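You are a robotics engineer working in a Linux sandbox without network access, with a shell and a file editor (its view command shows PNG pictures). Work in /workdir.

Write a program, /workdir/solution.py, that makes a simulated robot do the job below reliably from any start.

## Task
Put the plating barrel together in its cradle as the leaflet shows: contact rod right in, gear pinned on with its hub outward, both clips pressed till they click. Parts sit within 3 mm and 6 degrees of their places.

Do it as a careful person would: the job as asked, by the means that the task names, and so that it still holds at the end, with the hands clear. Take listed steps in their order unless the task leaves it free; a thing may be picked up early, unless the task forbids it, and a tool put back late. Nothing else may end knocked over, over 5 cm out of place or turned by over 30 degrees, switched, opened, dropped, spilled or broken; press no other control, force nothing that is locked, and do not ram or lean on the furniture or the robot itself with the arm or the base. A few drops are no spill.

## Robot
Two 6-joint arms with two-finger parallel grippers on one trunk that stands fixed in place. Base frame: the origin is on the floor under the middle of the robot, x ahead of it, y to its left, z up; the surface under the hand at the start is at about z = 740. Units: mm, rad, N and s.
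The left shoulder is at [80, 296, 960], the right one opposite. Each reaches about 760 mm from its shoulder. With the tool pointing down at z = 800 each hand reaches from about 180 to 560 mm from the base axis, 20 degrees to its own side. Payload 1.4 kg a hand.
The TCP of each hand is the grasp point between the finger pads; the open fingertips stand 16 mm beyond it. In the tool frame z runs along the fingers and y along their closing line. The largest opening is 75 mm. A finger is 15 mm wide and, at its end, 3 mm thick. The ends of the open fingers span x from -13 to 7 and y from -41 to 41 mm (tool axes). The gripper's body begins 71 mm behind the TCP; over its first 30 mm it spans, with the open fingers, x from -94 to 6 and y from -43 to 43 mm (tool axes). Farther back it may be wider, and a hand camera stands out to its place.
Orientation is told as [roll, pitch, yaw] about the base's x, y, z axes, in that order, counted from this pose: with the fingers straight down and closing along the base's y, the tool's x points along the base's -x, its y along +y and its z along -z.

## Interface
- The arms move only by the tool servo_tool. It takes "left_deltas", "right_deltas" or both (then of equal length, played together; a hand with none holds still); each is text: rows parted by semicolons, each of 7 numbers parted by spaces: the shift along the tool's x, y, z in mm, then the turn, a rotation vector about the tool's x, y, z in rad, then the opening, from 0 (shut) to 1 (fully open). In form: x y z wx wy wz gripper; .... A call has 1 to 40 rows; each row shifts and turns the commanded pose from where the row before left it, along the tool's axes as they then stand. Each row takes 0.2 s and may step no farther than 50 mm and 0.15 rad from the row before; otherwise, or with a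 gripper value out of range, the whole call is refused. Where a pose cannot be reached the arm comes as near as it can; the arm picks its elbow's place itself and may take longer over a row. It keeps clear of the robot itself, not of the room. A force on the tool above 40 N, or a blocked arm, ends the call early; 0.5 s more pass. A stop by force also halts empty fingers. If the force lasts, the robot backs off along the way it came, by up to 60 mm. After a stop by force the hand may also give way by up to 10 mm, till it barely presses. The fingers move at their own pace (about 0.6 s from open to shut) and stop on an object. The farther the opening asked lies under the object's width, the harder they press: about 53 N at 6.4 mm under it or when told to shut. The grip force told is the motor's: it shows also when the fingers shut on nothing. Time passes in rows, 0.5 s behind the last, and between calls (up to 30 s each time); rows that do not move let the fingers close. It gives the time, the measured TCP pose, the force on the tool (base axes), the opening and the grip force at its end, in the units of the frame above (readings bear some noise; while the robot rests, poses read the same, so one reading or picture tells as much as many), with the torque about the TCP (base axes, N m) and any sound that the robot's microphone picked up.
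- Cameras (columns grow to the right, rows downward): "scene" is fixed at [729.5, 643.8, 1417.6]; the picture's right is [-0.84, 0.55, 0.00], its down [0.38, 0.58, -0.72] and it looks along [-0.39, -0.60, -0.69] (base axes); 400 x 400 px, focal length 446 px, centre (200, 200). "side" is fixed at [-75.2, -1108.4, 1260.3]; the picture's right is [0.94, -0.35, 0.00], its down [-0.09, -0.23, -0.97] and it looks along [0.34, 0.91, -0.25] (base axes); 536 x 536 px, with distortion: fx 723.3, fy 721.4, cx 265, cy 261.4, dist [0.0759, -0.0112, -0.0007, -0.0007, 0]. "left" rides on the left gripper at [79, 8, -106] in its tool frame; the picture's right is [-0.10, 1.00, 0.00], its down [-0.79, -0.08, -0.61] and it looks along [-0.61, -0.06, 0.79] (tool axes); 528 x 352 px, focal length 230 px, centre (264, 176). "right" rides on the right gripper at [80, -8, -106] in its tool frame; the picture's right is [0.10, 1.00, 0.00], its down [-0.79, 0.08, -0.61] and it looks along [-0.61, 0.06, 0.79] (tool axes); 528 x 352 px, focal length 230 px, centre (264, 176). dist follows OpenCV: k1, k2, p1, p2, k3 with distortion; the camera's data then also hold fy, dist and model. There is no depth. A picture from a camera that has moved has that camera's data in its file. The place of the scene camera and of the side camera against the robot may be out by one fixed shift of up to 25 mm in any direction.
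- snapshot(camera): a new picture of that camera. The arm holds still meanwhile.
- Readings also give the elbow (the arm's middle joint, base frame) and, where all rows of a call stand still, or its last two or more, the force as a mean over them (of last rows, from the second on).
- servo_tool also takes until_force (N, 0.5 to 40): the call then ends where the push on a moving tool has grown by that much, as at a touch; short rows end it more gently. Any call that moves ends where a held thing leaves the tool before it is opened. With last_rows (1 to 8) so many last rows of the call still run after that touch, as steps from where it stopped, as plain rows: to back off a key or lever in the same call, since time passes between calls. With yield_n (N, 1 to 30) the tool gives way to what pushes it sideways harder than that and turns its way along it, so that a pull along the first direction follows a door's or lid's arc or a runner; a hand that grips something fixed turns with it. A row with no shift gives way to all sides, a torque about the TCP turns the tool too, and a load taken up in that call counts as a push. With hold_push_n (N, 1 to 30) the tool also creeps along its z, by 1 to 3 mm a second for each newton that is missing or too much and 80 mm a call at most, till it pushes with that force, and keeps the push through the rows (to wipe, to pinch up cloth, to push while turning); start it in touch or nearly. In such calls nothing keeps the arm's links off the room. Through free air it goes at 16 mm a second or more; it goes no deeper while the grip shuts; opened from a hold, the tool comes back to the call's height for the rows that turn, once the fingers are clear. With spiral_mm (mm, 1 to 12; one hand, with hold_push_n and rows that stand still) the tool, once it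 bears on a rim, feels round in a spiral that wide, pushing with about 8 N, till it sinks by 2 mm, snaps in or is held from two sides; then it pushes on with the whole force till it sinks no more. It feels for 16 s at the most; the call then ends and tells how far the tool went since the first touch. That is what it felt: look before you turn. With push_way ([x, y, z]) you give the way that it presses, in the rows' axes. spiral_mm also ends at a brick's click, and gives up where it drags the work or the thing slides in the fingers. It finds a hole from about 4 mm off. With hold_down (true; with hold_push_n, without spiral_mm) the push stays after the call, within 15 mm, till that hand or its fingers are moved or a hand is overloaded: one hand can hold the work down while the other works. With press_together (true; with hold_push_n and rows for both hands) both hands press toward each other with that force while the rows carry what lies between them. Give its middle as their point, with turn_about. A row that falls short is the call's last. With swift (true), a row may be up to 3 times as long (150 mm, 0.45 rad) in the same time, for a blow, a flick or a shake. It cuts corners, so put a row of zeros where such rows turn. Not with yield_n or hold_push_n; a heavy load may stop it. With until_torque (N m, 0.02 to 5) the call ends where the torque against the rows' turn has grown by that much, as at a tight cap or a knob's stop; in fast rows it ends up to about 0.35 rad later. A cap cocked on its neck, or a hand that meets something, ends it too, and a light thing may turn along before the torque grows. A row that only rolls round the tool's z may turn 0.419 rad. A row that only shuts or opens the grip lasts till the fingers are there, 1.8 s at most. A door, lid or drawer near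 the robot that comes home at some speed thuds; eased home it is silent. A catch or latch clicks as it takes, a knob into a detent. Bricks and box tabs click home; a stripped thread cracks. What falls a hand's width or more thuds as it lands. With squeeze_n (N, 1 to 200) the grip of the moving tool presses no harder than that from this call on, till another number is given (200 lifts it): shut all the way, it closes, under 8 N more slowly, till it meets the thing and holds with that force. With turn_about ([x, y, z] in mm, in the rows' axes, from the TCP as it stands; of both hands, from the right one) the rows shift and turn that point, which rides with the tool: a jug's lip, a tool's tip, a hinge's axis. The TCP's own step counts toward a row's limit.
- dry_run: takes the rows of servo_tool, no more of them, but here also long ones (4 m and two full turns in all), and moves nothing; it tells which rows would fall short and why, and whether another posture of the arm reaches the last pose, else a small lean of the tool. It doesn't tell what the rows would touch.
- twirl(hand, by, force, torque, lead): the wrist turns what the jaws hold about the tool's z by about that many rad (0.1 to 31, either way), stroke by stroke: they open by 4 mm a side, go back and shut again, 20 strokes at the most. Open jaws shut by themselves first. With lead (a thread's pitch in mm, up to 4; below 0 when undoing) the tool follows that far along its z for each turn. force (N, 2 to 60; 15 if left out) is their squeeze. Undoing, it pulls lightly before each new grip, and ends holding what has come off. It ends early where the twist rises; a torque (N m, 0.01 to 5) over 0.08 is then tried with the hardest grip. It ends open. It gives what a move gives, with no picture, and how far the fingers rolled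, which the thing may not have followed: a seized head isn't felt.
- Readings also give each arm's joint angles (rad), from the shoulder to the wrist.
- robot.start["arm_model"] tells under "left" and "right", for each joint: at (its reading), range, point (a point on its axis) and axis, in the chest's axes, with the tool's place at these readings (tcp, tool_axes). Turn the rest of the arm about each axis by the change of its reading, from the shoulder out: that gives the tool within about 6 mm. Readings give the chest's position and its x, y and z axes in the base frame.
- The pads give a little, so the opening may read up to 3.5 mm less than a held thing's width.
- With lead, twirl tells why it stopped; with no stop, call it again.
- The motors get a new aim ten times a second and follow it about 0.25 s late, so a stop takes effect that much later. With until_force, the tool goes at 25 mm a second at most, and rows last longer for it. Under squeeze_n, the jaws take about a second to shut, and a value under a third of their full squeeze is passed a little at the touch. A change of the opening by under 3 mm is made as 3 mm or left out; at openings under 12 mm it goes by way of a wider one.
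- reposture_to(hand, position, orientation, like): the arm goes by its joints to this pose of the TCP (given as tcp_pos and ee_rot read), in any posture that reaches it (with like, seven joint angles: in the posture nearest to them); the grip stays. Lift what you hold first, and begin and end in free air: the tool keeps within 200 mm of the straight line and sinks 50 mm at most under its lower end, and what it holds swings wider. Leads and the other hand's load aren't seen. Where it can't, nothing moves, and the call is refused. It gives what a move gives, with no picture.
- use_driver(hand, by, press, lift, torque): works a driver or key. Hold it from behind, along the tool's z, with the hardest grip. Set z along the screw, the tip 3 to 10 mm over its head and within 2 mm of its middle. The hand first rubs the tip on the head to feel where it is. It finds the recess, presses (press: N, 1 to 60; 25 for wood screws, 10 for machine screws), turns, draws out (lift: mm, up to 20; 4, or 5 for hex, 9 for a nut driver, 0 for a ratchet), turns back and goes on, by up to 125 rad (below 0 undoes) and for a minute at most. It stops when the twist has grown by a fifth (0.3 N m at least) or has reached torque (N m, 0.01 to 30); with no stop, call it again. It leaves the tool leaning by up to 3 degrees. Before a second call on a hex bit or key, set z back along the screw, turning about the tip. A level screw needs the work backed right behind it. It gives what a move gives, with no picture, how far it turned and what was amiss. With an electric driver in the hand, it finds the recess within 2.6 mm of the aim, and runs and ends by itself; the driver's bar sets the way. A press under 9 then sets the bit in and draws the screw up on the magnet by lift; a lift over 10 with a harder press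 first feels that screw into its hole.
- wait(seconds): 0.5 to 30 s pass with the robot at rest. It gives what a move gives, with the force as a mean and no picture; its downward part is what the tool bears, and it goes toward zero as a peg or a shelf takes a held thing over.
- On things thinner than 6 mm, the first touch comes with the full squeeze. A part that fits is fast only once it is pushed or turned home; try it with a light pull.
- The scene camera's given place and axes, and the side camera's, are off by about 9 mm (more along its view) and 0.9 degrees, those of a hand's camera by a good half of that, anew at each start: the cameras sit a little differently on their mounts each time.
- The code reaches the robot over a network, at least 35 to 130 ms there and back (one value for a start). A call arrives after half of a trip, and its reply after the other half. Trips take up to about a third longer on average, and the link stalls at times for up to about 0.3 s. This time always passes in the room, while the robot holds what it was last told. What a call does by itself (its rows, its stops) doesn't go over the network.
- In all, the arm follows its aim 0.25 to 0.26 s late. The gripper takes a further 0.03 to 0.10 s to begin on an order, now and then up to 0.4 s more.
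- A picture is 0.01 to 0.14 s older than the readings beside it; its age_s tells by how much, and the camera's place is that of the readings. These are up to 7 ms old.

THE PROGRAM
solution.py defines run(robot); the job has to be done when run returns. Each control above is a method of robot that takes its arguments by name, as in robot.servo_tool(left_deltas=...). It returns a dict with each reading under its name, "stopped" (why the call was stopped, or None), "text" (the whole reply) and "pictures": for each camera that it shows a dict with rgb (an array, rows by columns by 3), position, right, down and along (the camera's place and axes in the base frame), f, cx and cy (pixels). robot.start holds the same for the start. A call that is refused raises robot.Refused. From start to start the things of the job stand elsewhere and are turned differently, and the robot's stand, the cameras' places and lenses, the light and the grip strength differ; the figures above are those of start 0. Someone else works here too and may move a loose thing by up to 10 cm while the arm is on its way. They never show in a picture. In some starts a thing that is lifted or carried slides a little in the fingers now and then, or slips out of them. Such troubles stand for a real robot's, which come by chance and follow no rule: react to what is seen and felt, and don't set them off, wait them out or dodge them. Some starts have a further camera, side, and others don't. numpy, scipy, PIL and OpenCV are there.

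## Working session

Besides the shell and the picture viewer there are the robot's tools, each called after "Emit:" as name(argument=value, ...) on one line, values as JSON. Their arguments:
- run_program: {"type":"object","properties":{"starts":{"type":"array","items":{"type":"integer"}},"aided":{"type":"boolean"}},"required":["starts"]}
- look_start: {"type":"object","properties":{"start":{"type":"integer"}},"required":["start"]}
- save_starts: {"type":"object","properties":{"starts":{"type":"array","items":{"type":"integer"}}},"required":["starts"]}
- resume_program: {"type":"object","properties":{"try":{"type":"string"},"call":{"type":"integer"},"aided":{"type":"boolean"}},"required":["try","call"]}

Start 0 reads:
t: 0.0
left_tcp_pos: [310.4, 246.9, 1020.4]
left_ee_rot: [0.005, -0.007, -0.008]
left_force: [0.4, 0.3, -0.8]
left_torque: [-0.01, -0.02, 0.01]
left_gripper_width: 75.0
left_gripper_force: 0.1
left_joint angles: [0.183, 0.108, 0.0, 1.548, 1.478, 1.578, 0.175]
left_elbow: [108.2, 290.9, 1222.2]
right_tcp_pos: [288.7, -414.4, 1019.0]
right_ee_rot: [-0.002, 0.011, -0.009]
right_force: [1.0, 0.2, -0.1]
right_torque: [0.03, -0.01, -0.01]
right_gripper_width: 75.0
right_gripper_force: 0.0
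right_joint angles: [-0.394, 0.108, 0.0, 1.559, 1.484, 1.578, -0.386]
right_elbow: [105.0, -319.0, 1222.2]
chest position: [-0.0, -0.1, 960.1]
chest axes: [[1.0, 0.0, 0.0], [0.0, 1.0, 0.0], [0.0, 0.0, 1.0]]
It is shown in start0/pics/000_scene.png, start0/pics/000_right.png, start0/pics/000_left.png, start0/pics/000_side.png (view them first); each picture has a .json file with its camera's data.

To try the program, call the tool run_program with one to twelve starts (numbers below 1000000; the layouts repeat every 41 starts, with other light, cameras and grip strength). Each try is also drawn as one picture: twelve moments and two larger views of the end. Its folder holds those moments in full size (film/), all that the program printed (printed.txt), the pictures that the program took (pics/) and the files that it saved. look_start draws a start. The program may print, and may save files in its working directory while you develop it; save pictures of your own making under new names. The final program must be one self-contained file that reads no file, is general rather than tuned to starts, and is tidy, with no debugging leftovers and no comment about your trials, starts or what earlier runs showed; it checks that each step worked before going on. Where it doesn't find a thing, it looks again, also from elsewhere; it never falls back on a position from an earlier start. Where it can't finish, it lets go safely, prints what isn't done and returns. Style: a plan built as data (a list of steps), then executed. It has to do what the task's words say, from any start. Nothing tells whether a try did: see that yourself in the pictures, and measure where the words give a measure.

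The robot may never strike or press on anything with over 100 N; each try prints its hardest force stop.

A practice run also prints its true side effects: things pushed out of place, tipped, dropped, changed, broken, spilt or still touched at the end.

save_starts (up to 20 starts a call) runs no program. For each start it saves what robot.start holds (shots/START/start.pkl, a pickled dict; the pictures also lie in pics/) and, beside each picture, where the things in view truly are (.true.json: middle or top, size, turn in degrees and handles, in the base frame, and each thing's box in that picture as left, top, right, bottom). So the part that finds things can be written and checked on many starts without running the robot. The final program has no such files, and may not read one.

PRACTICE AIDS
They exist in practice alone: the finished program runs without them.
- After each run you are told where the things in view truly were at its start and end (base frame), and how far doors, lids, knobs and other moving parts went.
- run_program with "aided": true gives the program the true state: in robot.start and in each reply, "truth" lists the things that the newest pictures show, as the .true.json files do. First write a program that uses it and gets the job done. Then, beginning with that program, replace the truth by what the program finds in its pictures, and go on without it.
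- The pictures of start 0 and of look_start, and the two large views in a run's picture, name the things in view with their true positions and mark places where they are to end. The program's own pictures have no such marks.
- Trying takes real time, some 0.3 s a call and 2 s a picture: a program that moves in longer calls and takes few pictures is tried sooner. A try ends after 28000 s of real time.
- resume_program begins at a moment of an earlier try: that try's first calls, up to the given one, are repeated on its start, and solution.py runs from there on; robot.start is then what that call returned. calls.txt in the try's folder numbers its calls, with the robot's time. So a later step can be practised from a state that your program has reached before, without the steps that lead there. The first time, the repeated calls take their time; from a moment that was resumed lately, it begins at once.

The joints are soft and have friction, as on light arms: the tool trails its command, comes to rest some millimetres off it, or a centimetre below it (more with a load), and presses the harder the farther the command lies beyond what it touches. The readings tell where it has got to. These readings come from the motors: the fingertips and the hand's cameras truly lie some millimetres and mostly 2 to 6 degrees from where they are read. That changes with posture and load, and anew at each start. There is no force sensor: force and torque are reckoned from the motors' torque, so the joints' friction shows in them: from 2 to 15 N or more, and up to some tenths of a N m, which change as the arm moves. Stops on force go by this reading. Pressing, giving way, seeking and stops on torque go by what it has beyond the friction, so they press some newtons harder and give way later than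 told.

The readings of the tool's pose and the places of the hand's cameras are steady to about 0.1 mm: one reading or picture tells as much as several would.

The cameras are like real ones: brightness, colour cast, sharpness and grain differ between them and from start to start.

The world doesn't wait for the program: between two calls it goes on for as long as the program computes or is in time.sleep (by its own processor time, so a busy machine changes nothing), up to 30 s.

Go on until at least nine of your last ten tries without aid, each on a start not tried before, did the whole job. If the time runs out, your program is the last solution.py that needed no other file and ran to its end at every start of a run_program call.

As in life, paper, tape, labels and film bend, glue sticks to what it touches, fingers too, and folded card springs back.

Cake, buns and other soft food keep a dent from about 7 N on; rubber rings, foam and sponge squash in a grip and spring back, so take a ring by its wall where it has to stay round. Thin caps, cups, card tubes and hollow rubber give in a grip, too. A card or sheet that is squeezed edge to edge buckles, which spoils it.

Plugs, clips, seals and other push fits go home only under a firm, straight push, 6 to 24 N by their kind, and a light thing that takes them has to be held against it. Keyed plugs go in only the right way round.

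```bash
cd /workdir; ls -laR . | head -60; nproc; free -g; python3 -c "import cv2, numpy, scipy; print(cv2.__version__, numpy.__version__, scipy.__version__)"
```

```text
.:
total 16
drwxr-xr-x  4 agent agent 4096 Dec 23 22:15 .
drwxr-xr-x 22 root  root  4096 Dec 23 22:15 ..
drwxr-xr-x  2 agent agent 4096 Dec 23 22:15 pics
drwxr-xr-x  3 agent agent 4096 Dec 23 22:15 start0

./pics:
total 8
drwxr-xr-x 2 agent agent 4096 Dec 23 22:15 .
drwxr-xr-x 4 agent agent 4096 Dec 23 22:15 ..

./start0:
total 12
drwxr-xr-x 3 agent agent 4096 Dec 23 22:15 .
drwxr-xr-x 4 agent agent 4096 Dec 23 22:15 ..
drwxr-xr-x 2 agent agent 4096 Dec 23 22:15 pics

./start0/pics:
total 1180
drwxr-xr-x 2 agent agent   4096 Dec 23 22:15 .
drwxr-xr-x 3 agent agent   4096 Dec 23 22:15 ..
-rw-r--r-- 1 agent agent    197 Jan  1  1970 000_left.json
-rw-r--r-- 1 agent agent 295902 Jan  1  1970 000_left.png
-rw-r--r-- 1 agent agent    197 Jan  1  1970 000_right.json
-rw-r--r-- 1 agent agent 243562 Jan  1  1970 000_right.png
-rw-r--r-- 1 agent agent    194 Jan  1  1970 000_scene.json
-rw-r--r-- 1 agent agent 274145 Jan  1  1970 000_scene.png
-rw-r--r-- 1 agent agent    275 Jan  1  1970 000_side.json
-rw-r--r-- 1 agent agent 364192 Jan  1  1970 000_side.png
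2
               total        used        free      shared  buff/cache   available
Mem:               3           0           3           0           0           3
Swap:              0           0           0
4.12.0 2.3.5 1.16.1
```

View /workdir/start0/pics/000_scene.png

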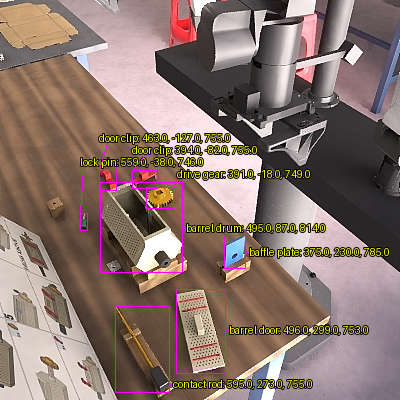

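View /workdir/start0/pics/000_right.png

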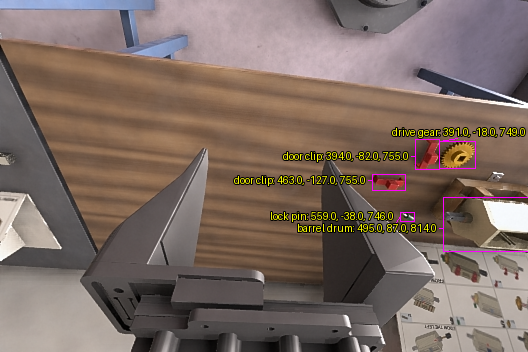

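View /workdir/start0/pics/000_left.png

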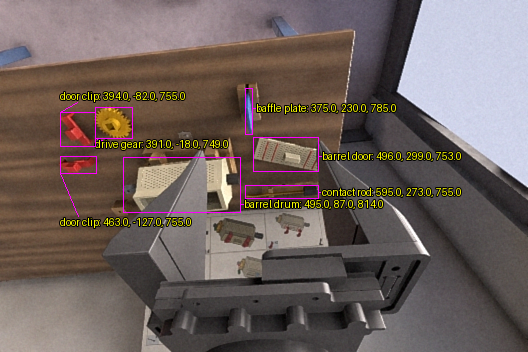

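View /workdir/start0/pics/000_side.png

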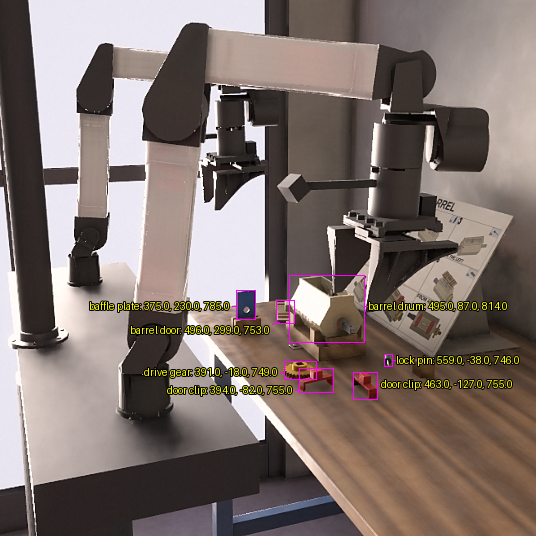

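Emit:
save_starts(starts=[0,1,2,3,4,5,6,7,8,9,10,11,12,13,14,15,16,17,18,19])

```text
shots/0: start.pkl, pics/000_scene.true.json, pics/000_right.true.json, pics/000_left.true.json, pics/000_side.true.json
shots/1: start.pkl, pics/000_scene.true.json, pics/000_right.true.json, pics/000_left.true.json, pics/000_side.true.json
shots/2: start.pkl, pics/000_scene.true.json, pics/000_right.true.json, pics/000_left.true.json, pics/000_side.true.json
shots/3: start.pkl, pics/000_scene.true.json, pics/000_right.true.json, pics/000_left.true.json, pics/000_side.true.json
shots/4: start.pkl, pics/000_scene.true.json, pics/000_right.true.json, pics/000_left.true.json, pics/000_side.true.json
shots/5: start.pkl, pics/000_scene.true.json, pics/000_right.true.json, pics/000_left.true.json, pics/000_side.true.json
shots/6: start.pkl, pics/000_scene.true.json, pics/000_right.true.json, pics/000_left.true.json, pics/000_side.true.json
shots/7: start.pkl, pics/000_scene.true.json, pics/000_right.true.json, pics/000_left.true.json, pics/000_side.true.json
shots/8: start.pkl, pics/000_scene.true.json, pics/000_right.true.json, pics/000_left.true.json, pics/000_side.true.json
shots/9: start.pkl, pics/000_scene.true.json, pics/000_right.true.json, pics/000_left.true.json, pics/000_side.true.json
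shots/10: start.pkl, pics/000_scene.true.json, pics/000_right.true.json, pics/000_left.true.json, pics/000_side.true.json
shots/11: start.pkl, pics/000_scene.true.json, pics/000_right.true.json, pics/000_left.true.json, pics/000_side.true.json
shots/12: start.pkl, pics/000_scene.true.json, pics/000_right.true.json, pics/000_left.true.json, pics/000_side.true.json
shots/13: start.pkl, pics/000_scene.true.json, pics/000_right.true.json, pics/000_left.true.json, pics/000_side.true.json
shots/14: start.pkl, pics/000_scene.true.json, pics/000_right.true.json, pics/000_left.true.json, pics/000_side.true.json
shots/15: start.pkl, pics/000_scene.true.json, pics/000_right.true.json, pics/000_left.true.json, pics/000_side.true.json
shots/16: start.pkl, pics/000_scene.true.json, pics/000_right.true.json, pics/000_left.true.json, pics/000_side.true.json
shots/17: start.pkl, pics/000_scene.true.json, pics/000_right.true.json, pics/000_left.true.json, pics/000_side.true.json
shots/18: start.pkl, pics/000_scene.true.json, pics/000_right.true.json, pics/000_left.true.json, pics/000_side.true.json
shots/19: start.pkl, pics/000_scene.true.json, pics/000_right.true.json, pics/000_left.true.json, pics/000_side.true.json
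```

```bash
cd /workdir; cat start0/pics/*.json; pip list 2>/dev/null | head -80
```

```text
{"position": [230.2, 254.7, 1126.4], "right": [0.1064, 0.9943, 0.0054], "down": [0.7826, -0.0871, 0.6163], "along": [0.6133, -0.0614, -0.7874], "f": 229.7, "cx": 264.0, "cy": 176.0, "age_s": 0.038}{"position": [209.2, -421.8, 1127.7], "right": [-0.0872, 0.9962, -0.0021], "down": [0.7944, 0.0708, 0.6033], "along": [0.6012, 0.051, -0.7975], "f": 229.7, "cx": 264.0, "cy": 176.0, "age_s": 0.034}{"position": [729.5, 643.8, 1417.6], "right": [-0.8384, 0.545, 0.0], "down": [0.378, 0.5816, -0.7203], "along": [-0.3926, -0.6039, -0.6937], "f": 445.6, "cx": 200.0, "cy": 200.0, "age_s": 0.071}{"position": [-75.2, -1108.4, 1260.3], "right": [0.9364, -0.351, 0.0], "down": [-0.0874, -0.2332, -0.9685], "along": [0.34, 0.9069, -0.2491], "f": 723.3, "cx": 265.0, "cy": 261.4, "fy": 721.4, "dist": [0.0759, -0.0112, -0.0007, -0.0007, 0], "model": "radial", "age_s": 0.065}
```

```bash
cd /workdir; ls shots/0 shots/0/pics; cat shots/0/pics/000_scene.true.json; echo; python3 -c "
import pickle
d=pickle.load(open('shots/0/start.pkl','rb'))
for k,v in d.items():
    if k=='pictures':
        for c,p in v.items():
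            print(c,{a:(b.shape if a=='rgb' else b) for a,b in p.items()})
    else: print(k,repr(v))
"
```

```text
shots/0:
pics
start.pkl

shots/0/pics:
000_left.json
000_left.png
000_left.true.json
000_right.json
000_right.png
000_right.true.json
000_scene.json
000_scene.png
000_scene.true.json
000_side.json
000_side.png
000_side.true.json
{"time_s": 0.0, "things": [{"name": "baffle plate", "centre": [375.0, 230.0, 785.0], "size": [81.0, 41.0, 4.0], "yaw": -90.0, "tilt": 90, "foot_top_z": [745.0, 826.0], "box": [224, 235, 245, 268]}, {"name": "contact rod", "centre": [595.0, 273.0, 755.0], "size": [18.0, 18.0, 167.0], "yaw": 90.0, "tilt": 90, "foot_top_z": [746.0, 764.0], "box": [115, 306, 169, 392]}, {"name": "drive gear", "centre": [391.0, -18.0, 749.0], "size": [57.0, 57.0, 18.0], "yaw": 91.0, "tilt": 0, "foot_top_z": [740.0, 758.0], "box": [146, 187, 173, 208]}, {"name": "lock pin", "centre": [559.0, -38.0, 746.0], "size": [13.0, 13.0, 42.0], "yaw": 153.0, "tilt": 90, "foot_top_z": [740.0, 753.0], "box": [80, 213, 87, 230]}, {"name": "barrel door", "centre": [496.0, 299.0, 753.0], "size": [146.0, 50.0, 26.0], "yaw": -110.0, "tilt": 0, "foot_top_z": [740.0, 766.0], "box": [176, 289, 225, 373]}, {"name": "door clip", "centre": [394.0, -82.0, 755.0], "size": [14.0, 58.0, 31.0], "yaw": -83.0, "tilt": 0, "foot_top_z": [740.0, 771.0], "box": [132, 170, 157, 188]}, {"name": "door clip", "centre": [463.0, -127.0, 755.0], "size": [14.0, 58.0, 31.0], "yaw": 180.0, "tilt": 0, "foot_top_z": [740.0, 771.0], "box": [99, 169, 116, 190]}, {"name": "barrel drum", "centre": [495.0, 87.0, 814.0], "size": [216.0, 92.0, 92.0], "yaw": -90.0, "tilt": 0, "foot_top_z": [768.0, 860.0], "box": [100, 182, 182, 272]}]}
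stopped None
text 't: 0.0\nleft_tcp_pos: [310.4, 246.9, 1020.4]\nleft_ee_rot: [0.005, -0.007, -0.008]\nleft_force: [0.4, 0.3, -0.8]\nleft_torque: [-0.01, -0.02, 0.01]\nleft_gripper_width: 75.0\nleft_gripper_force: 0.1\nleft_joint angles: [0.183, 0.108, 0.0, 1.548, 1.478, 1.578, 0.175]\nleft_elbow: [108.2, 290.9, 1222.2]\nright_tcp_pos: [288.7, -414.4, 1019.0]\nright_ee_rot: [-0.002, 0.011, -0.009]\nright_force: [1.0, 0.2, -0.1]\nright_torque: [0.03, -0.01, -0.01]\nright_gripper_width: 75.0\nright_gripper_force: 0.0\nright_joint angles: [-0.394, 0.108, 0.0, 1.559, 1.484, 1.578, -0.386]\nright_elbow: [105.0, -319.0, 1222.2]\nchest position: [-0.0, -0.1, 960.1]\nchest axes: [[1.0, 0.0, 0.0], [0.0, 1.0, 0.0], [0.0, 0.0, 1.0]]'
t 0.0
left_tcp_pos [310.4, 246.9, 1020.4]
left_ee_rot [0.005, -0.007, -0.008]
left_force [0.4, 0.3, -0.8]
left_torque [-0.01, -0.02, 0.01]
left_gripper_width 75.0
left_gripper_force 0.1
left_joint angles [0.183, 0.108, 0.0, 1.548, 1.478, 1.578, 0.175]
left_elbow [108.2, 290.9, 1222.2]
right_tcp_pos [288.7, -414.4, 1019.0]
right_ee_rot [-0.002, 0.011, -0.009]
right_force [1.0, 0.2, -0.1]
right_torque [0.03, -0.01, -0.01]
right_gripper_width 75.0
right_gripper_force 0.0
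right_joint angles [-0.394, 0.108, 0.0, 1.559, 1.484, 1.578, -0.386]
right_elbow [105.0, -319.0, 1222.2]
chest position [-0.0, -0.1, 960.1]
chest axes [[1.0, 0.0, 0.0], [0.0, 1.0, 0.0], [0.0, 0.0, 1.0]]
scene {'position': array([ 729.5,  643.8, 1417.6]), 'right': array([-0.8384,  0.545 ,  0.    ]), 'down': array([ 0.378 ,  0.5816, -0.7203]), 'along': array([-0.3926, -0.6039, -0.6937]), 'f': 445.6, 'cx': 200.0, 'cy': 200.0, 'age_s': 0.071, 'rgb': (400, 400, 3)}
right {'position': array([ 209.2, -421.8, 1127.7]), 'right': array([-0.0872,  0.9962, -0.0021]), 'down': array([0.7944, 0.0708, 0.6033]), 'along': array([ 0.6012,  0.051 , -0.7975]), 'f': 229.7, 'cx': 264.0, 'cy': 176.0, 'age_s': 0.034, 'rgb': (352, 528, 3)}
left {'position': array([ 230.2,  254.7, 1126.4]), 'right': array([0.1064, 0.9943, 0.0054]), 'down': array([ 0.7826, -0.0871,  0.6163]), 'along': array([ 0.6133, -0.0614, -0.7874]), 'f': 229.7, 'cx': 264.0, 'cy': 176.0, 'age_s': 0.038, 'rgb': (352, 528, 3)}
side {'position': array([  -75.2, -1108.4,  1260.3]), 'right': array([ 0.9364, -0.351 ,  0.    ]), 'down': array([-0.0874, -0.2332, -0.9685]), 'along': array([ 0.34  ,  0.9069, -0.2491]), 'f': 723.3, 'cx': 265.0, 'cy': 261.4, 'fy': 721.4, 'dist': array([ 0.0759, -0.0112, -0.0007, -0.0007,  0.    ]), 'model': 'radial', 'age_s': 0.065, 'rgb': (536, 536, 3)}
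arm_model {'left': {'at': [0.18343, 0.10891, 0.0, 1.54846, 1.47899, 1.5776, 0.17523], 'range': [[-2.58309, 3.01942], [-1.53589, 2.05949], [0.0, 0.0], [0.03491, 3.05433], [-1.53589, 1.53589], [0.03491, 3.10669], [-2.05949, 2.05949]], 'point': [[60.0, 300.0, -40.9], [79.7, 296.3, 0.0], [79.7, 296.3, 0.0], [107.9, 291.1, 262.4], [353.0, 245.6, 301.0], [392.2, 238.4, 227.2], [353.6, 245.8, 191.7]], 'axis': [[0.0, 0.0, -1.0], [0.1824, 0.9832, 0.0], [0.0, 0.0, 0.0], [0.1824, 0.9832, 0.0], [0.1824, 0.9832, 0.0], [0.9832, -0.1824, 0.0052], [-0.0064, -0.0057, 1.0]], 'slides': [False, False, False, False, False, False, False], 'tcp': [310.4, 246.9, 60.5], 'tool_axes': [[-0.9999, 0.0082, -0.0063], [0.0082, 1.0, 0.0057], [0.0064, 0.0057, -1.0]]}, 'right': {'at': [-0.39497, 0.10804, 0.0, 1.55823, 1.48423, 1.5769, -0.38572], 'range': [[-2.58309, 3.01942], [-1.53589, 2.05949], [0.0, 0.0], [0.03491, 3.05433], [-1.53589, 1.53589], [0.03491, 3.10669], [-2.05949, 2.05949]], 'point': [[60.0, -300.0, -40.9], [78.5, -307.7, 0.0], [78.5, -307.7, 0.0], [104.8, -318.6, 262.5], [335.1, -414.7, 298.8], [371.0, -429.6, 224.5], [334.2, -414.5, 189.5]], 'axis': [[0.0, 0.0, 1.0], [0.3848, 0.923, 0.0], [0.0, 0.0, 0.0], [0.3848, 0.923, 0.0], [0.3848, 0.923, 0.0], [-0.923, 0.3847, 0.0088], [-0.0105, -0.0023, -0.9999]], 'slides': [False, False, False, False, False, False, False], 'tcp': [288.8, -414.4, 59.0], 'tool_axes': [[-0.9999, 0.0092, 0.0105], [0.0092, 1.0, -0.0024], [-0.0105, -0.0023, -0.9999]]}}
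```

```bash
cd /workdir; cat > tab.py <<'E'
import json,glob,sys,os,pickle
for s in sorted(int(x) for x in os.listdir('shots')):
    th={}
    for f in glob.glob(f'shots/{s}/pics/*.true.json'):
        for t in json.load(open(f))['things']:
            th[(t['name'],tuple(t['centre']))]=t
    d=pickle.load(open(f'shots/{s}/start.pkl','rb'))
    print(s,list(d['pictures']),d['left_tcp_pos'],d['right_tcp_pos'],d['chest position'])
    for k in sorted(th):
        t=th[k];print('    ',t['name'],t['centre'],t['size'],t['yaw'],t['tilt'],t['foot_top_z'],{a:b for a,b in t.items() if a not in('name','centre','size','yaw','tilt','foot_top_z','box')})
E
python3 tab.py | head -120
```

```text
0 ['scene', 'right', 'left', 'side'] [310.4, 246.9, 1020.4] [288.7, -414.4, 1019.0] [-0.0, -0.1, 960.1]
     baffle plate [375.0, 230.0, 785.0] [81.0, 41.0, 4.0] -90.0 90 [745.0, 826.0] {}
     barrel door [496.0, 299.0, 753.0] [146.0, 50.0, 26.0] -110.0 0 [740.0, 766.0] {}
     barrel drum [495.0, 87.0, 814.0] [216.0, 92.0, 92.0] -90.0 0 [768.0, 860.0] {}
     contact rod [595.0, 273.0, 755.0] [18.0, 18.0, 167.0] 90.0 90 [746.0, 764.0] {}
     door clip [394.0, -82.0, 755.0] [14.0, 58.0, 31.0] -83.0 0 [740.0, 771.0] {}
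     door clip [463.0, -127.0, 755.0] [14.0, 58.0, 31.0] 180.0 0 [740.0, 771.0] {}
     drive gear [391.0, -18.0, 749.0] [57.0, 57.0, 18.0] 91.0 0 [740.0, 758.0] {}
     lock pin [559.0, -38.0, 746.0] [13.0, 13.0, 42.0] 153.0 90 [740.0, 753.0] {}
1 ['scene', 'right', 'left', 'side'] [252.7, 466.7, 1018.3] [265.3, -452.1, 1019.8] [0.0, 0.1, 960.0]
     baffle plate [375.0, 230.0, 785.0] [81.0, 41.0, 4.0] -90.0 90 [745.0, 826.0] {}
     barrel door [355.0, 56.0, 753.0] [146.0, 50.0, 26.0] 89.0 0 [740.0, 766.0] {}
     contact rod [595.0, 274.0, 755.0] [18.0, 18.0, 167.0] 90.0 90 [746.0, 764.0] {}
     door clip [470.0, -70.0, 755.0] [14.0, 58.0, 31.0] 131.0 0 [740.0, 771.0] {}
     door clip [547.0, -211.0, 755.0] [14.0, 58.0, 31.0] -159.0 0 [740.0, 771.0] {}
     drive gear [367.0, -92.0, 749.0] [57.0, 57.0, 18.0] 155.0 0 [740.0, 758.0] {}
     lock pin [577.0, -33.0, 746.0] [13.0, 13.0, 42.0] -29.0 90 [740.0, 753.0] {}
2 ['scene', 'right', 'left', 'side'] [308.7, 299.2, 1019.7] [289.7, -166.1, 1020.9] [-0.1, -0.1, 960.0]
     baffle plate [325.0, 130.0, 785.0] [81.0, 41.0, 4.0] -90.0 90 [745.0, 826.0] {}
     barrel door [294.0, -33.0, 753.0] [146.0, 50.0, 26.0] 99.0 0 [740.0, 766.0] {}
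     barrel drum [445.0, -13.0, 814.0] [216.0, 92.0, 92.0] -90.0 0 [768.0, 860.0] {}
     contact rod [545.0, 174.0, 755.0] [18.0, 18.0, 167.0] 90.0 90 [746.0, 764.0] {}
     door clip [447.0, -178.0, 755.0] [14.0, 58.0, 31.0] -149.0 0 [740.0, 771.0] {}
     door clip [450.0, -304.0, 755.0] [14.0, 58.0, 31.0] -67.0 0 [740.0, 771.0] {}
     drive gear [295.0, -168.0, 749.0] [57.0, 57.0, 18.0] 33.0 0 [740.0, 758.0] {}
     lock pin [381.0, -192.0, 746.0] [13.0, 13.0, 42.0] 85.0 90 [740.0, 753.0] {}
3 ['scene', 'right', 'left', 'side'] [318.2, 236.9, 1020.3] [296.2, -400.3, 1018.2] [0.0, 0.1, 960.1]
     baffle plate [325.0, 230.0, 785.0] [81.0, 41.0, 4.0] -90.0 90 [745.0, 826.0] {}
     barrel door [412.0, 318.0, 753.0] [146.0, 50.0, 26.0] 158.0 0 [740.0, 766.0] {}
     barrel drum [445.0, 87.0, 814.0] [216.0, 92.0, 92.0] -90.0 0 [768.0, 860.0] {}
     barrel leaflet [700.0, 131.0, 873.0] [420.0, 193.0, 265.0] -93.0 0 [740.0, 1005.0] {}
     contact rod [545.0, 273.0, 755.0] [18.0, 18.0, 167.0] 90.0 90 [746.0, 764.0] {}
     door clip [384.0, -100.0, 755.0] [14.0, 58.0, 31.0] -141.0 0 [740.0, 771.0] {}
     door clip [456.0, -131.0, 755.0] [14.0, 58.0, 31.0] 59.0 0 [740.0, 771.0] {}
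     drive gear [312.0, -6.0, 749.0] [57.0, 57.0, 18.0] -126.0 0 [740.0, 758.0] {}
     lock pin [467.0, -185.0, 746.0] [13.0, 13.0, 42.0] -62.0 90 [740.0, 753.0] {}
4 ['scene', 'right', 'left', 'side'] [309.1, 302.3, 1020.2] [311.5, -243.0, 1020.6] [0.0, -0.2, 959.9]
     baffle plate [325.0, 80.0, 785.0] [81.0, 41.0, 4.0] -90.0 90 [745.0, 826.0] {}
     barrel door [314.0, -46.0, 753.0] [146.0, 50.0, 26.0] -88.0 0 [740.0, 766.0] {}
     barrel drum [445.0, -63.0, 814.0] [216.0, 92.0, 92.0] -90.0 0 [768.0, 860.0] {}
     contact rod [545.0, 124.0, 755.0] [18.0, 18.0, 167.0] 90.0 90 [746.0, 764.0] {}
     door clip [345.0, -345.0, 755.0] [14.0, 58.0, 31.0] 177.0 0 [740.0, 771.0] {}
     door clip [464.0, -272.0, 755.0] [14.0, 58.0, 31.0] -180.0 0 [740.0, 771.0] {}
     drive gear [371.0, -249.0, 749.0] [57.0, 57.0, 18.0] -5.0 0 [740.0, 758.0] {}
     lock pin [637.0, -314.0, 746.0] [13.0, 13.0, 42.0] -154.0 90 [740.0, 753.0] {}
5 ['scene', 'right', 'left', 'side'] [260.4, 87.5, 1020.7] [302.2, -144.6, 1020.6] [0.1, 0.1, 959.8]
     baffle plate [275.0, 180.0, 785.0] [81.0, 41.0, 4.0] -90.0 90 [745.0, 826.0] {}
     barrel door [504.0, -5.0, 753.0] [146.0, 50.0, 26.0] -102.0 0 [740.0, 766.0] {}
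     barrel drum [395.0, 37.0, 814.0] [216.0, 92.0, 92.0] -90.0 0 [768.0, 860.0] {}
     barrel leaflet [671.0, 86.0, 873.0] [420.0, 193.0, 265.0] -92.0 0 [740.0, 1005.0] {}
     contact rod [495.0, 224.0, 755.0] [18.0, 18.0, 167.0] 90.0 90 [746.0, 764.0] {}
     door clip [376.0, -138.0, 755.0] [14.0, 58.0, 31.0] 28.0 0 [740.0, 771.0] {}
     door clip [443.0, -141.0, 755.0] [14.0, 58.0, 31.0] 161.0 0 [740.0, 771.0] {}
     drive gear [292.0, -202.0, 749.0] [57.0, 57.0, 18.0] -4.0 0 [740.0, 758.0] {}
     lock pin [587.0, -191.0, 746.0] [13.0, 13.0, 42.0] -155.0 90 [740.0, 753.0] {}
6 ['scene', 'right', 'left', 'side'] [323.4, 229.4, 1020.4] [266.8, -59.3, 1021.0] [-0.1, -0.0, 960.1]
     baffle plate [275.0, 230.0, 785.0] [81.0, 41.0, 4.0] -90.0 90 [745.0, 826.0] {}
     barrel door [258.0, 83.0, 753.0] [146.0, 50.0, 26.0] 110.0 0 [740.0, 766.0] {}
     barrel drum [395.0, 87.0, 814.0] [216.0, 92.0, 92.0] -90.0 0 [768.0, 860.0] {}
     barrel leaflet [671.0, 23.0, 873.0] [420.0, 193.0, 265.0] -88.0 0 [740.0, 1005.0] {}
     contact rod [495.0, 273.0, 755.0] [18.0, 18.0, 167.0] 90.0 90 [746.0, 764.0] {}
     door clip [297.0, -92.0, 755.0] [14.0, 58.0, 31.0] -178.0 0 [740.0, 771.0] {}
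     door clip [360.0, -70.0, 755.0] [14.0, 58.0, 31.0] -22.0 0 [740.0, 771.0] {}
     drive gear [239.0, -96.0, 749.0] [57.0, 57.0, 18.0] -86.0 0 [740.0, 758.0] {}
     lock pin [500.0, 77.0, 746.0] [13.0, 13.0, 42.0] 26.0 90 [740.0, 753.0] {}
7 ['scene', 'right', 'left', 'side'] [309.0, 299.1, 1019.4] [299.3, -258.6, 1020.6] [0.1, 0.0, 960.0]
     baffle plate [325.0, 130.0, 785.0] [81.0, 41.0, 4.0] -90.0 90 [745.0, 826.0] {}
     barrel door [322.0, -34.0, 753.0] [146.0, 50.0, 26.0] -74.0 0 [740.0, 766.0] {}
     barrel drum [445.0, -13.0, 814.0] [216.0, 92.0, 92.0] -90.0 0 [768.0, 860.0] {}
     contact rod [545.0, 173.0, 755.0] [18.0, 18.0, 167.0] 90.0 90 [746.0, 764.0] {}
     door clip [354.0, -301.0, 755.0] [14.0, 58.0, 31.0] 2.0 0 [740.0, 771.0] {}
     door clip [445.0, -187.0, 755.0] [14.0, 58.0, 31.0] -93.0 0 [740.0, 771.0] {}
     drive gear [340.0, -214.0, 749.0] [57.0, 57.0, 18.0] -165.0 0 [740.0, 758.0] {}
     lock pin [526.0, -155.0, 746.0] [13.0, 13.0, 42.0] -10.0 90 [740.0, 753.0] {}
8 ['scene', 'right', 'left', 'side'] [291.5, 162.9, 1020.8] [257.4, -96.6, 1020.6] [-0.0, 0.0, 960.0]
     baffle plate [325.0, 180.0, 785.0] [81.0, 41.0, 4.0] -90.0 90 [745.0, 826.0] {}
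     barrel door [441.0, 247.0, 753.0] [146.0, 50.0, 26.0] -52.0 0 [740.0, 766.0] {}
     barrel drum [445.0, 37.0, 814.0] [216.0, 92.0, 92.0] -90.0 0 [768.0, 860.0] {}
     contact rod [545.0, 223.0, 755.0] [18.0, 18.0, 167.0] 90.0 90 [746.0, 764.0] {}
     door clip [291.0, -123.0, 755.0] [14.0, 58.0, 31.0] 12.0 0 [740.0, 771.0] {}
     door clip [426.0, -236.0, 755.0] [14.0, 58.0, 31.0] -84.0 0 [740.0, 771.0] {}
     drive gear [333.0, -32.0, 749.0] [57.0, 57.0, 18.0] -11.0 0 [740.0, 758.0] {}
     lock pin [520.0, -61.0, 746.0] [13.0, 13.0, 42.0] -168.0 90 [740.0, 753.0] {}
9 ['scene', 'right', 'left', 'side'] [308.8, 298.8, 1018.4] [275.9, -188.5, 1020.5] [-0.1, 0.0, 960.2]
     baffle plate [425.0, 130.0, 785.0] [81.0, 41.0, 4.0] -90.0 90 [745.0, 826.0] {}
     barrel door [415.0, -75.0, 753.0] [146.0, 50.0, 26.0] 148.0 0 [740.0, 766.0] {}
     barrel drum [545.0, -13.0, 814.0] [216.0, 92.0, 92.0] -90.0 0 [768.0, 860.0] {}
     contact rod [645.0, 174.0, 755.0] [18.0, 18.0, 167.0] 90.0 90 [746.0, 764.0] {}
     door clip [504.0, -295.0, 755.0] [14.0, 58.0, 31.0] 174.0 0 [740.0, 771.0] {}
     door clip [616.0, -182.0, 755.0] [14.0, 58.0, 31.0] 16.0 0 [740.0, 771.0] {}
     drive gear [527.0, -185.0, 749.0] [57.0, 57.0, 18.0] -105.0 0 [740.0, 758.0] {}
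     lock pin [671.0, -115.0, 746.0] [13.0, 13.0, 42.0] -11.0 90 [740.0, 753.0] {}
10 ['scene', 'right', 'left', 'side'] [304.1, 142.7, 1020.6] [270.8, -444.6, 1018.7] [-0.0, -0.2, 960.0]
     baffle plate [425.0, 230.0, 785.0] [81.0, 41.0, 4.0] -90.0 90 [745.0, 826.0] {}
     barrel door [427.0, 114.0, 753.0] [146.0, 50.0, 26.0] -73.0 0 [740.0, 766.0] {}
     barrel drum [545.0, 87.0, 814.0] [216.0, 92.0, 92.0] -90.0 0 [768.0, 860.0] {}
     contact rod [645.0, 274.0, 755.0] [18.0, 18.0, 167.0] 90.0 90 [746.0, 764.0] {}
     door clip [521.0, -63.0, 755.0] [14.0, 58.0, 31.0] -110.0 0 [740.0, 771.0] {}
     door clip [554.0, -216.0, 755.0] [14.0, 58.0, 31.0] -25.0 0 [740.0, 771.0] {}
     drive gear [416.0, -45.0, 749.0] [57.0, 57.0, 18.0] -67.0 0 [740.0, 758.0] {}
     lock pin [639.0, 1.0, 746.0] [13.0, 13.0, 42.0] -96.0 90 [740.0, 753.0] {}
11 ['scene', 'right', 'left', 'side'] [265.4, 62.0, 1021.2] [287.9, -169.2, 1020.9] [-0.0, 0.0, 960.0]
     baffle plate [325.0, 130.0, 785.0] [81.0, 41.0, 4.0] -90.0 90 [745.0, 826.0] {}
     barrel door [318.0, 41.0, 753.0] [146.0, 50.0, 26.0] -164.0 0 [740.0, 766.0] {}
     barrel drum [445.0, -13.0, 814.0] [216.0, 92.0, 92.0] -90.0 0 [768.0, 860.0] {}
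     contact rod [545.0, 174.0, 755.0] [18.0, 18.0, 167.0] 90.0 90 [746.0, 764.0] {}
     door clip [385.0, -227.0, 755.0] [14.0, 58.0, 31.0] -154.0 0 [740.0, 771.0] {}
     door clip [505.0, -244.0, 755.0] [14.0, 58.0, 31.0] -102.0 0 [740.0, 771.0] {}
     drive gear [318.0, -134.0, 749.0] [57.0, 57.0, 18.0] -138.0 0 [740.0, 758.0] {}
     lock pin [531.0, -123.0, 746.0] [13.0, 13.0, 42.0] 87.0 90 [740.0, 753.0] {}
12 ['scene', 'right', 'left', 'side'] [268.1, 447.0, 1017.8] [252.2, -105.9, 1020.7] [-0.0, 0.3, 960.0]
     baffle plate [275.0, 130.0, 785.0] [81.0, 41.0, 4.0] -90.0 90 [745.0, 826.0] {}
     barrel door [305.0, 235.0, 753.0] [146.0, 50.0, 26.0] 180.0 0 [740.0, 766.0] {}
     barrel drum [395.0, -13.0, 814.0] [216.0, 92.0, 92.0] -90.0 0 [768.0, 860.0] {}
     contact rod [495.0, 173.0, 755.0] [18.0, 18.0, 167.0] 90.0 90 [746.0, 764.0] {}
     door clip [285.0, -90.0, 755.0] [14.0, 58.0, 31.0] 22.0 0 [740.0, 771.0] {}
     door clip [357.0, -179.0, 755.0] [14.0, 58.0, 31.0] 67.0 0 [740.0, 771.0] {}
     drive gear [277.0, -283.0, 749.0] [57.0, 57.0, 18.0] -117.0 0 [740.0, 758.0] {}
     lock pin [489.0, -85.0, 746.0] [13.0, 13.0, 42.0] -129.0 90 [740.0, 753.0] {}
13 ['scene', 'right', 'left', 'side'] [251.8, 467.3, 1018.5] [265.1, -449.5, 1019.6] [0.0, 0.1, 960.0]
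```

```bash
cd /workdir; mkdir -p v; python3 -c "
import pickle,numpy as np,cv2
ims=[]
for s in range(12):
    d=pickle.load(open(f'shots/{s}/start.pkl','rb'))
    im=cv2.resize(d['pictures']['scene']['rgb'],(400,400))
    cv2.putText(im,str(s),(5,20),0,0.7,(255,255,0),2)
    ims.append(im)
M=np.vstack([np.hstack(ims[i:i+4]) for i in range(0,12,4)])
cv2.imwrite('v/m.png',M[...,::-1])
"
```

```text
(no output)
```

View /workdir/v/m.png

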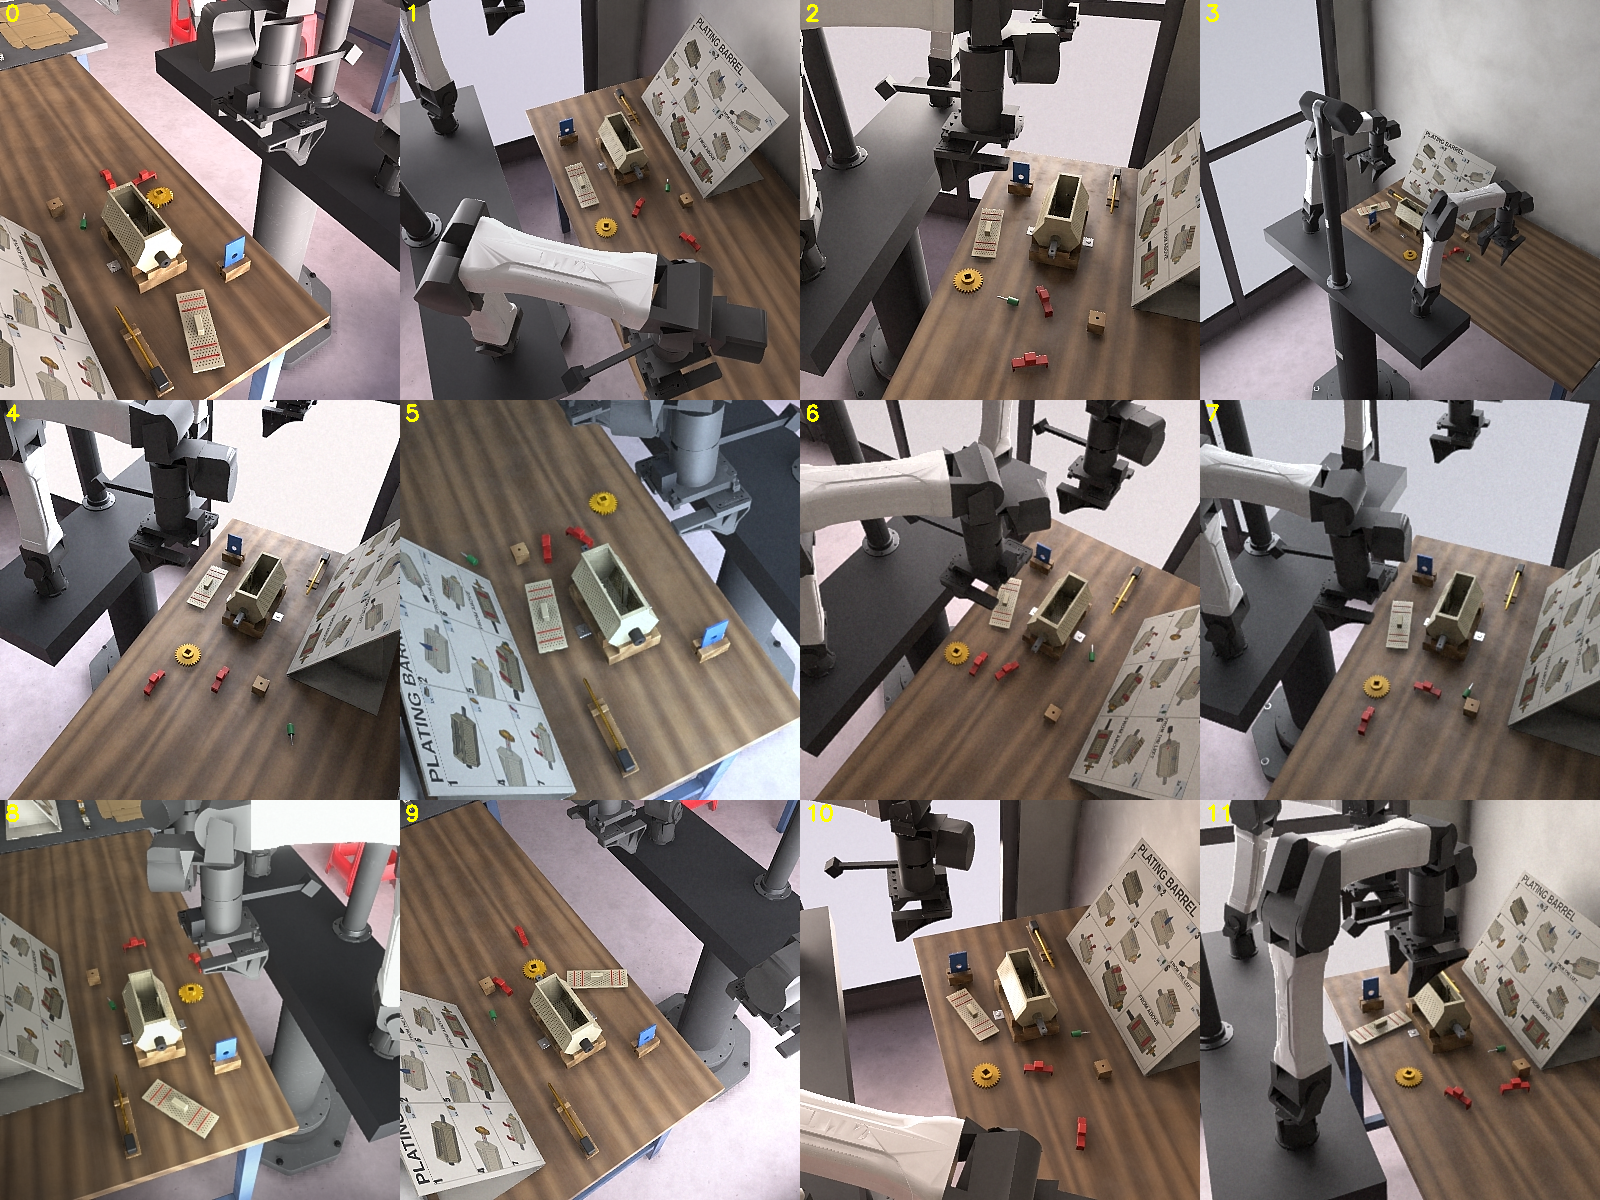

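Emit:
save_starts(starts=[20,21,22,23,24,25,26,27,28,29,30,31,32,33,34,35,36,37,38,39])

```text
shots/20: start.pkl, pics/000_scene.true.json, pics/000_right.true.json, pics/000_left.true.json, pics/000_side.true.json
shots/21: start.pkl, pics/000_scene.true.json, pics/000_right.true.json, pics/000_left.true.json, pics/000_side.true.json
shots/22: start.pkl, pics/000_scene.true.json, pics/000_right.true.json, pics/000_left.true.json, pics/000_side.true.json
shots/23: start.pkl, pics/000_scene.true.json, pics/000_right.true.json, pics/000_left.true.json, pics/000_side.true.json
shots/24: start.pkl, pics/000_scene.true.json, pics/000_right.true.json, pics/000_left.true.json, pics/000_side.true.json
shots/25: start.pkl, pics/000_scene.true.json, pics/000_right.true.json, pics/000_left.true.json, pics/000_side.true.json
shots/26: start.pkl, pics/000_scene.true.json, pics/000_right.true.json, pics/000_left.true.json, pics/000_side.true.json
shots/27: start.pkl, pics/000_scene.true.json, pics/000_right.true.json, pics/000_left.true.json, pics/000_side.true.json
shots/28: start.pkl, pics/000_scene.true.json, pics/000_right.true.json, pics/000_left.true.json, pics/000_side.true.json
shots/29: start.pkl, pics/000_scene.true.json, pics/000_right.true.json, pics/000_left.true.json, pics/000_side.true.json
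shots/30: start.pkl, pics/000_scene.true.json, pics/000_right.true.json, pics/000_left.true.json, pics/000_side.true.json
shots/31: start.pkl, pics/000_scene.true.json, pics/000_right.true.json, pics/000_left.true.json, pics/000_side.true.json
shots/32: start.pkl, pics/000_scene.true.json, pics/000_right.true.json, pics/000_left.true.json, pics/000_side.true.json
shots/33: start.pkl, pics/000_scene.true.json, pics/000_right.true.json, pics/000_left.true.json, pics/000_side.true.json
shots/34: start.pkl, pics/000_scene.true.json, pics/000_right.true.json, pics/000_left.true.json, pics/000_side.true.json
shots/35: start.pkl, pics/000_scene.true.json, pics/000_right.true.json, pics/000_left.true.json, pics/000_side.true.json
shots/36: start.pkl, pics/000_scene.true.json, pics/000_right.true.json, pics/000_left.true.json, pics/000_side.true.json
shots/37: start.pkl, pics/000_scene.true.json, pics/000_right.true.json, pics/000_left.true.json, pics/000_side.true.json
shots/38: start.pkl, pics/000_scene.true.json, pics/000_right.true.json, pics/000_left.true.json, pics/000_side.true.json
shots/39: start.pkl, pics/000_scene.true.json, pics/000_right.true.json, pics/000_left.true.json, pics/000_side.true.json
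```

Emit:
look_start(start=10)

```text
t: 0.0
left_tcp_pos: [304.1, 142.7, 1020.6]
left_ee_rot: [0.004, -0.011, -0.007]
left_force: [-0.9, 0.2, -0.6]
left_torque: [0.0, 0.02, 0.02]
left_gripper_width: 75.1
left_gripper_force: 0.1
left_joint angles: [0.504, 0.223, 0.0, 1.414, 1.497, 1.58, 0.497]
left_elbow: [128.8, 262.0, 1217.0]
right_tcp_pos: [270.8, -444.6, 1018.7]
right_ee_rot: [-0.007, 0.007, -0.011]
right_force: [0.5, -0.4, 0.5]
right_torque: [0.0, -0.01, 0.01]
right_gripper_width: 75.1
right_gripper_force: 0.0
right_joint angles: [-0.511, 0.091, 0.0, 1.578, 1.477, 1.58, -0.501]
right_elbow: [98.9, -321.7, 1223.0]
chest position: [-0.0, -0.2, 960.0]
chest axes: [[1.0, 0.0004, 0.0], [-0.0004, 1.0, 0.0], [0.0, 0.0, 1.0]]
pictures: runs/003_start10/pics/000_scene.png, runs/003_start10/pics/000_right.png, runs/003_start10/pics/000_left.png, runs/003_start10/pics/000_side.png
```

```bash
cd /workdir; python3 - <<'E'
import json,glob,sys,os,pickle
import numpy as np
for s in sorted(int(x) for x in os.listdir('shots')):
    th={}
    for f in glob.glob(f'shots/{s}/pics/*.true.json'):
        for t in json.load(open(f))['things']:
            th[(t['name'],tuple(t['centre']))]=t
    d=pickle.load(open(f'shots/{s}/start.pkl','rb'))
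    b=[t for k,t in th.items() if k[0]=='baffle plate']
    D=np.array(b[0]['centre'][:2])+[120,-143] if b else None
    o=''
    for k in sorted(th):
        t=th[k]
        n={'baffle plate':None,'barrel door':'door','barrel drum':None,'barrel leaflet':'leaf','contact rod':None,'door clip':'clip','drive gear':'gear','lock pin':'pin'}.get(k[0],k[0])
        if n: o+=f" {n}({t['centre'][0]:.0f},{t['centre'][1]:.0f},{t['yaw']:.0f})"
    print(s,D,b[0]['yaw'],o)
E
python3 -c "
import cv2
a=cv2.imread('/workdir/runs/003_start10/pics/000_scene.png');b=cv2.imread('/workdir/shots/3/pics/000_left.png')
cv2.imwrite('/workdir/v/m.png',cv2.resize(a,None,fx=3,fy=3,interpolation=cv2.INTER_CUBIC))"
```

```text
0 [495.  87.] -90.0  door(496,299,-110) clip(394,-82,-83) clip(463,-127,180) gear(391,-18,91) pin(559,-38,153)
1 [495.  87.] -90.0  door(355,56,89) clip(470,-70,131) clip(547,-211,-159) gear(367,-92,155) pin(577,-33,-29)
2 [445. -13.] -90.0  door(294,-33,99) clip(447,-178,-149) clip(450,-304,-67) gear(295,-168,33) pin(381,-192,85)
3 [445.  87.] -90.0  door(412,318,158) leaf(700,131,-93) clip(384,-100,-141) clip(456,-131,59) gear(312,-6,-126) pin(467,-185,-62)
4 [445. -63.] -90.0  door(314,-46,-88) clip(345,-345,177) clip(464,-272,-180) gear(371,-249,-5) pin(637,-314,-154)
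5 [395.  37.] -90.0  door(504,-5,-102) leaf(671,86,-92) clip(376,-138,28) clip(443,-141,161) gear(292,-202,-4) pin(587,-191,-155)
6 [395.  87.] -90.0  door(258,83,110) leaf(671,23,-88) clip(297,-92,-178) clip(360,-70,-22) gear(239,-96,-86) pin(500,77,26)
7 [445. -13.] -90.0  door(322,-34,-74) clip(354,-301,2) clip(445,-187,-93) gear(340,-214,-165) pin(526,-155,-10)
8 [445.  37.] -90.0  door(441,247,-52) clip(291,-123,12) clip(426,-236,-84) gear(333,-32,-11) pin(520,-61,-168)
9 [545. -13.] -90.0  door(415,-75,148) clip(504,-295,174) clip(616,-182,16) gear(527,-185,-105) pin(671,-115,-11)
10 [545.  87.] -90.0  door(427,114,-73) clip(521,-63,-110) clip(554,-216,-25) gear(416,-45,-67) pin(639,1,-96)
11 [445. -13.] -90.0  door(318,41,-164) clip(385,-227,-154) clip(505,-244,-102) gear(318,-134,-138) pin(531,-123,87)
12 [395. -13.] -90.0  door(305,235,180) clip(285,-90,22) clip(357,-179,67) gear(277,-283,-117) pin(489,-85,-129)
13 [545.  87.] -90.0  door(421,97,-78) clip(518,-205,-34) clip(570,-103,95) gear(443,-115,-30) pin(581,-238,98)
14 [495. -63.] -90.0  door(506,151,75) clip(388,-262,-70) clip(457,-319,-56) gear(445,-182,95) pin(598,-129,179)
15 [495.  37.] -90.0  door(491,239,111) clip(504,-236,-107) clip(505,-185,-63) gear(385,-81,114) pin(649,-228,-109)
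16 [395. -13.] -90.0  door(263,1,-70) clip(340,-175,-16) clip(487,-95,-58) gear(257,-137,-32) pin(521,-260,-29)
17 [495. -13.] -90.0  door(356,13,-93) clip(448,-305,-50) clip(529,-174,-162) gear(447,-148,74) pin(660,-269,47)
18 [395. -13.] -90.0  door(258,11,-122) clip(343,-160,-121) clip(398,-279,-21) gear(307,-234,-156) pin(484,-320,-109)
19 [495. -13.] -90.0  door(611,-57,77) clip(359,-226,-174) clip(416,-168,72) gear(364,-42,96) pin(544,-177,-167)
20 [595.  37.] -90.0  door(495,64,96) clip(488,-214,-178) clip(569,-113,-94) gear(467,-78,-78) pin(637,-65,-69)
21 [395.  87.] -90.0  door(273,110,-53) leaf(655,96,-91) clip(395,-76,123) clip(398,-140,98) gear(307,-89,-91) pin(335,-234,76)
22 [445. 137.] -90.0  door(330,153,-111) leaf(706,125,-91) clip(408,-17,48) clip(481,-40,-86) gear(347,-99,67) pin(547,64,-126)
23 [395.  37.] -90.0  door(258,76,-129) clip(407,-156,146) clip(503,-54,-2) gear(252,-93,106) pin(326,-126,-80)
24 [495. -13.] -90.0  door(376,12,83) clip(454,-177,9) clip(457,-310,-4) gear(366,-280,80) pin(581,-148,-177)
25 [545. -13.] -90.0  door(415,3,-72) clip(519,-288,140) clip(535,-217,-148) gear(431,-176,58) pin(634,-87,177)
26 [495.  37.] -90.0  door(421,259,179) clip(422,-248,-177) clip(526,-167,-36) gear(391,-86,-134) pin(586,-62,135)
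27 [395. 137.] -90.0  door(268,191,-172) leaf(631,120,-91) clip(274,-40,-90) clip(446,-6,-76) gear(251,19,6) pin(493,147,176)
28 [495.  87.] -90.0  door(377,53,101) clip(457,-195,-69) clip(496,-104,-116) gear(367,-86,-75) pin(750,-142,-143)
29 [495. -13.] -90.0  door(358,23,-103) clip(484,-292,178) clip(507,-203,-146) gear(353,-200,-97) pin(543,-345,-40)
30 [395. 137.] -90.0  door(257,162,75) leaf(670,95,-90) clip(346,-37,-99) clip(431,-139,-24) gear(269,-133,-56) pin(412,-57,-12)
31 [445. -63.] -90.0  door(296,-36,66) clip(410,-311,123) clip(521,-267,53) gear(372,-212,-173) pin(573,-177,-104)
32 [495.  37.] -90.0  door(371,55,-112) clip(368,-243,-60) clip(504,-148,-115) gear(364,-153,-12) pin(580,-240,-41)
33 [495. -13.] -90.0  door(425,250,169) clip(403,-306,1) clip(423,-215,-109) gear(374,-122,11) pin(604,-74,144)
34 [495. -13.] -90.0  door(363,-22,-80) clip(446,-209,-163) clip(504,-238,-28) gear(360,-187,52) pin(507,-314,111)
35 [445. -13.] -90.0  door(293,27,-85) clip(405,-195,-139) clip(486,-255,-94) gear(307,-205,152) pin(543,-46,122)
36 [545.  87.] -90.0  door(538,-256,-11) clip(408,-98,169) clip(546,-66,155) gear(439,2,-58) pin(591,-172,2)
37 [545. -13.] -90.0  door(430,-32,100) clip(416,-158,-127) clip(552,-269,76) gear(441,-243,-40) pin(533,-188,86)
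38 [445. -13.] -90.0  door(351,201,162) clip(402,-240,-144) clip(473,-172,-87) gear(290,-246,149) pin(548,-124,-174)
39 [445.  37.] -90.0  door(441,248,-137) clip(542,-94,97) clip(562,-215,111) gear(321,-55,-20) pin(478,-231,-163)
```

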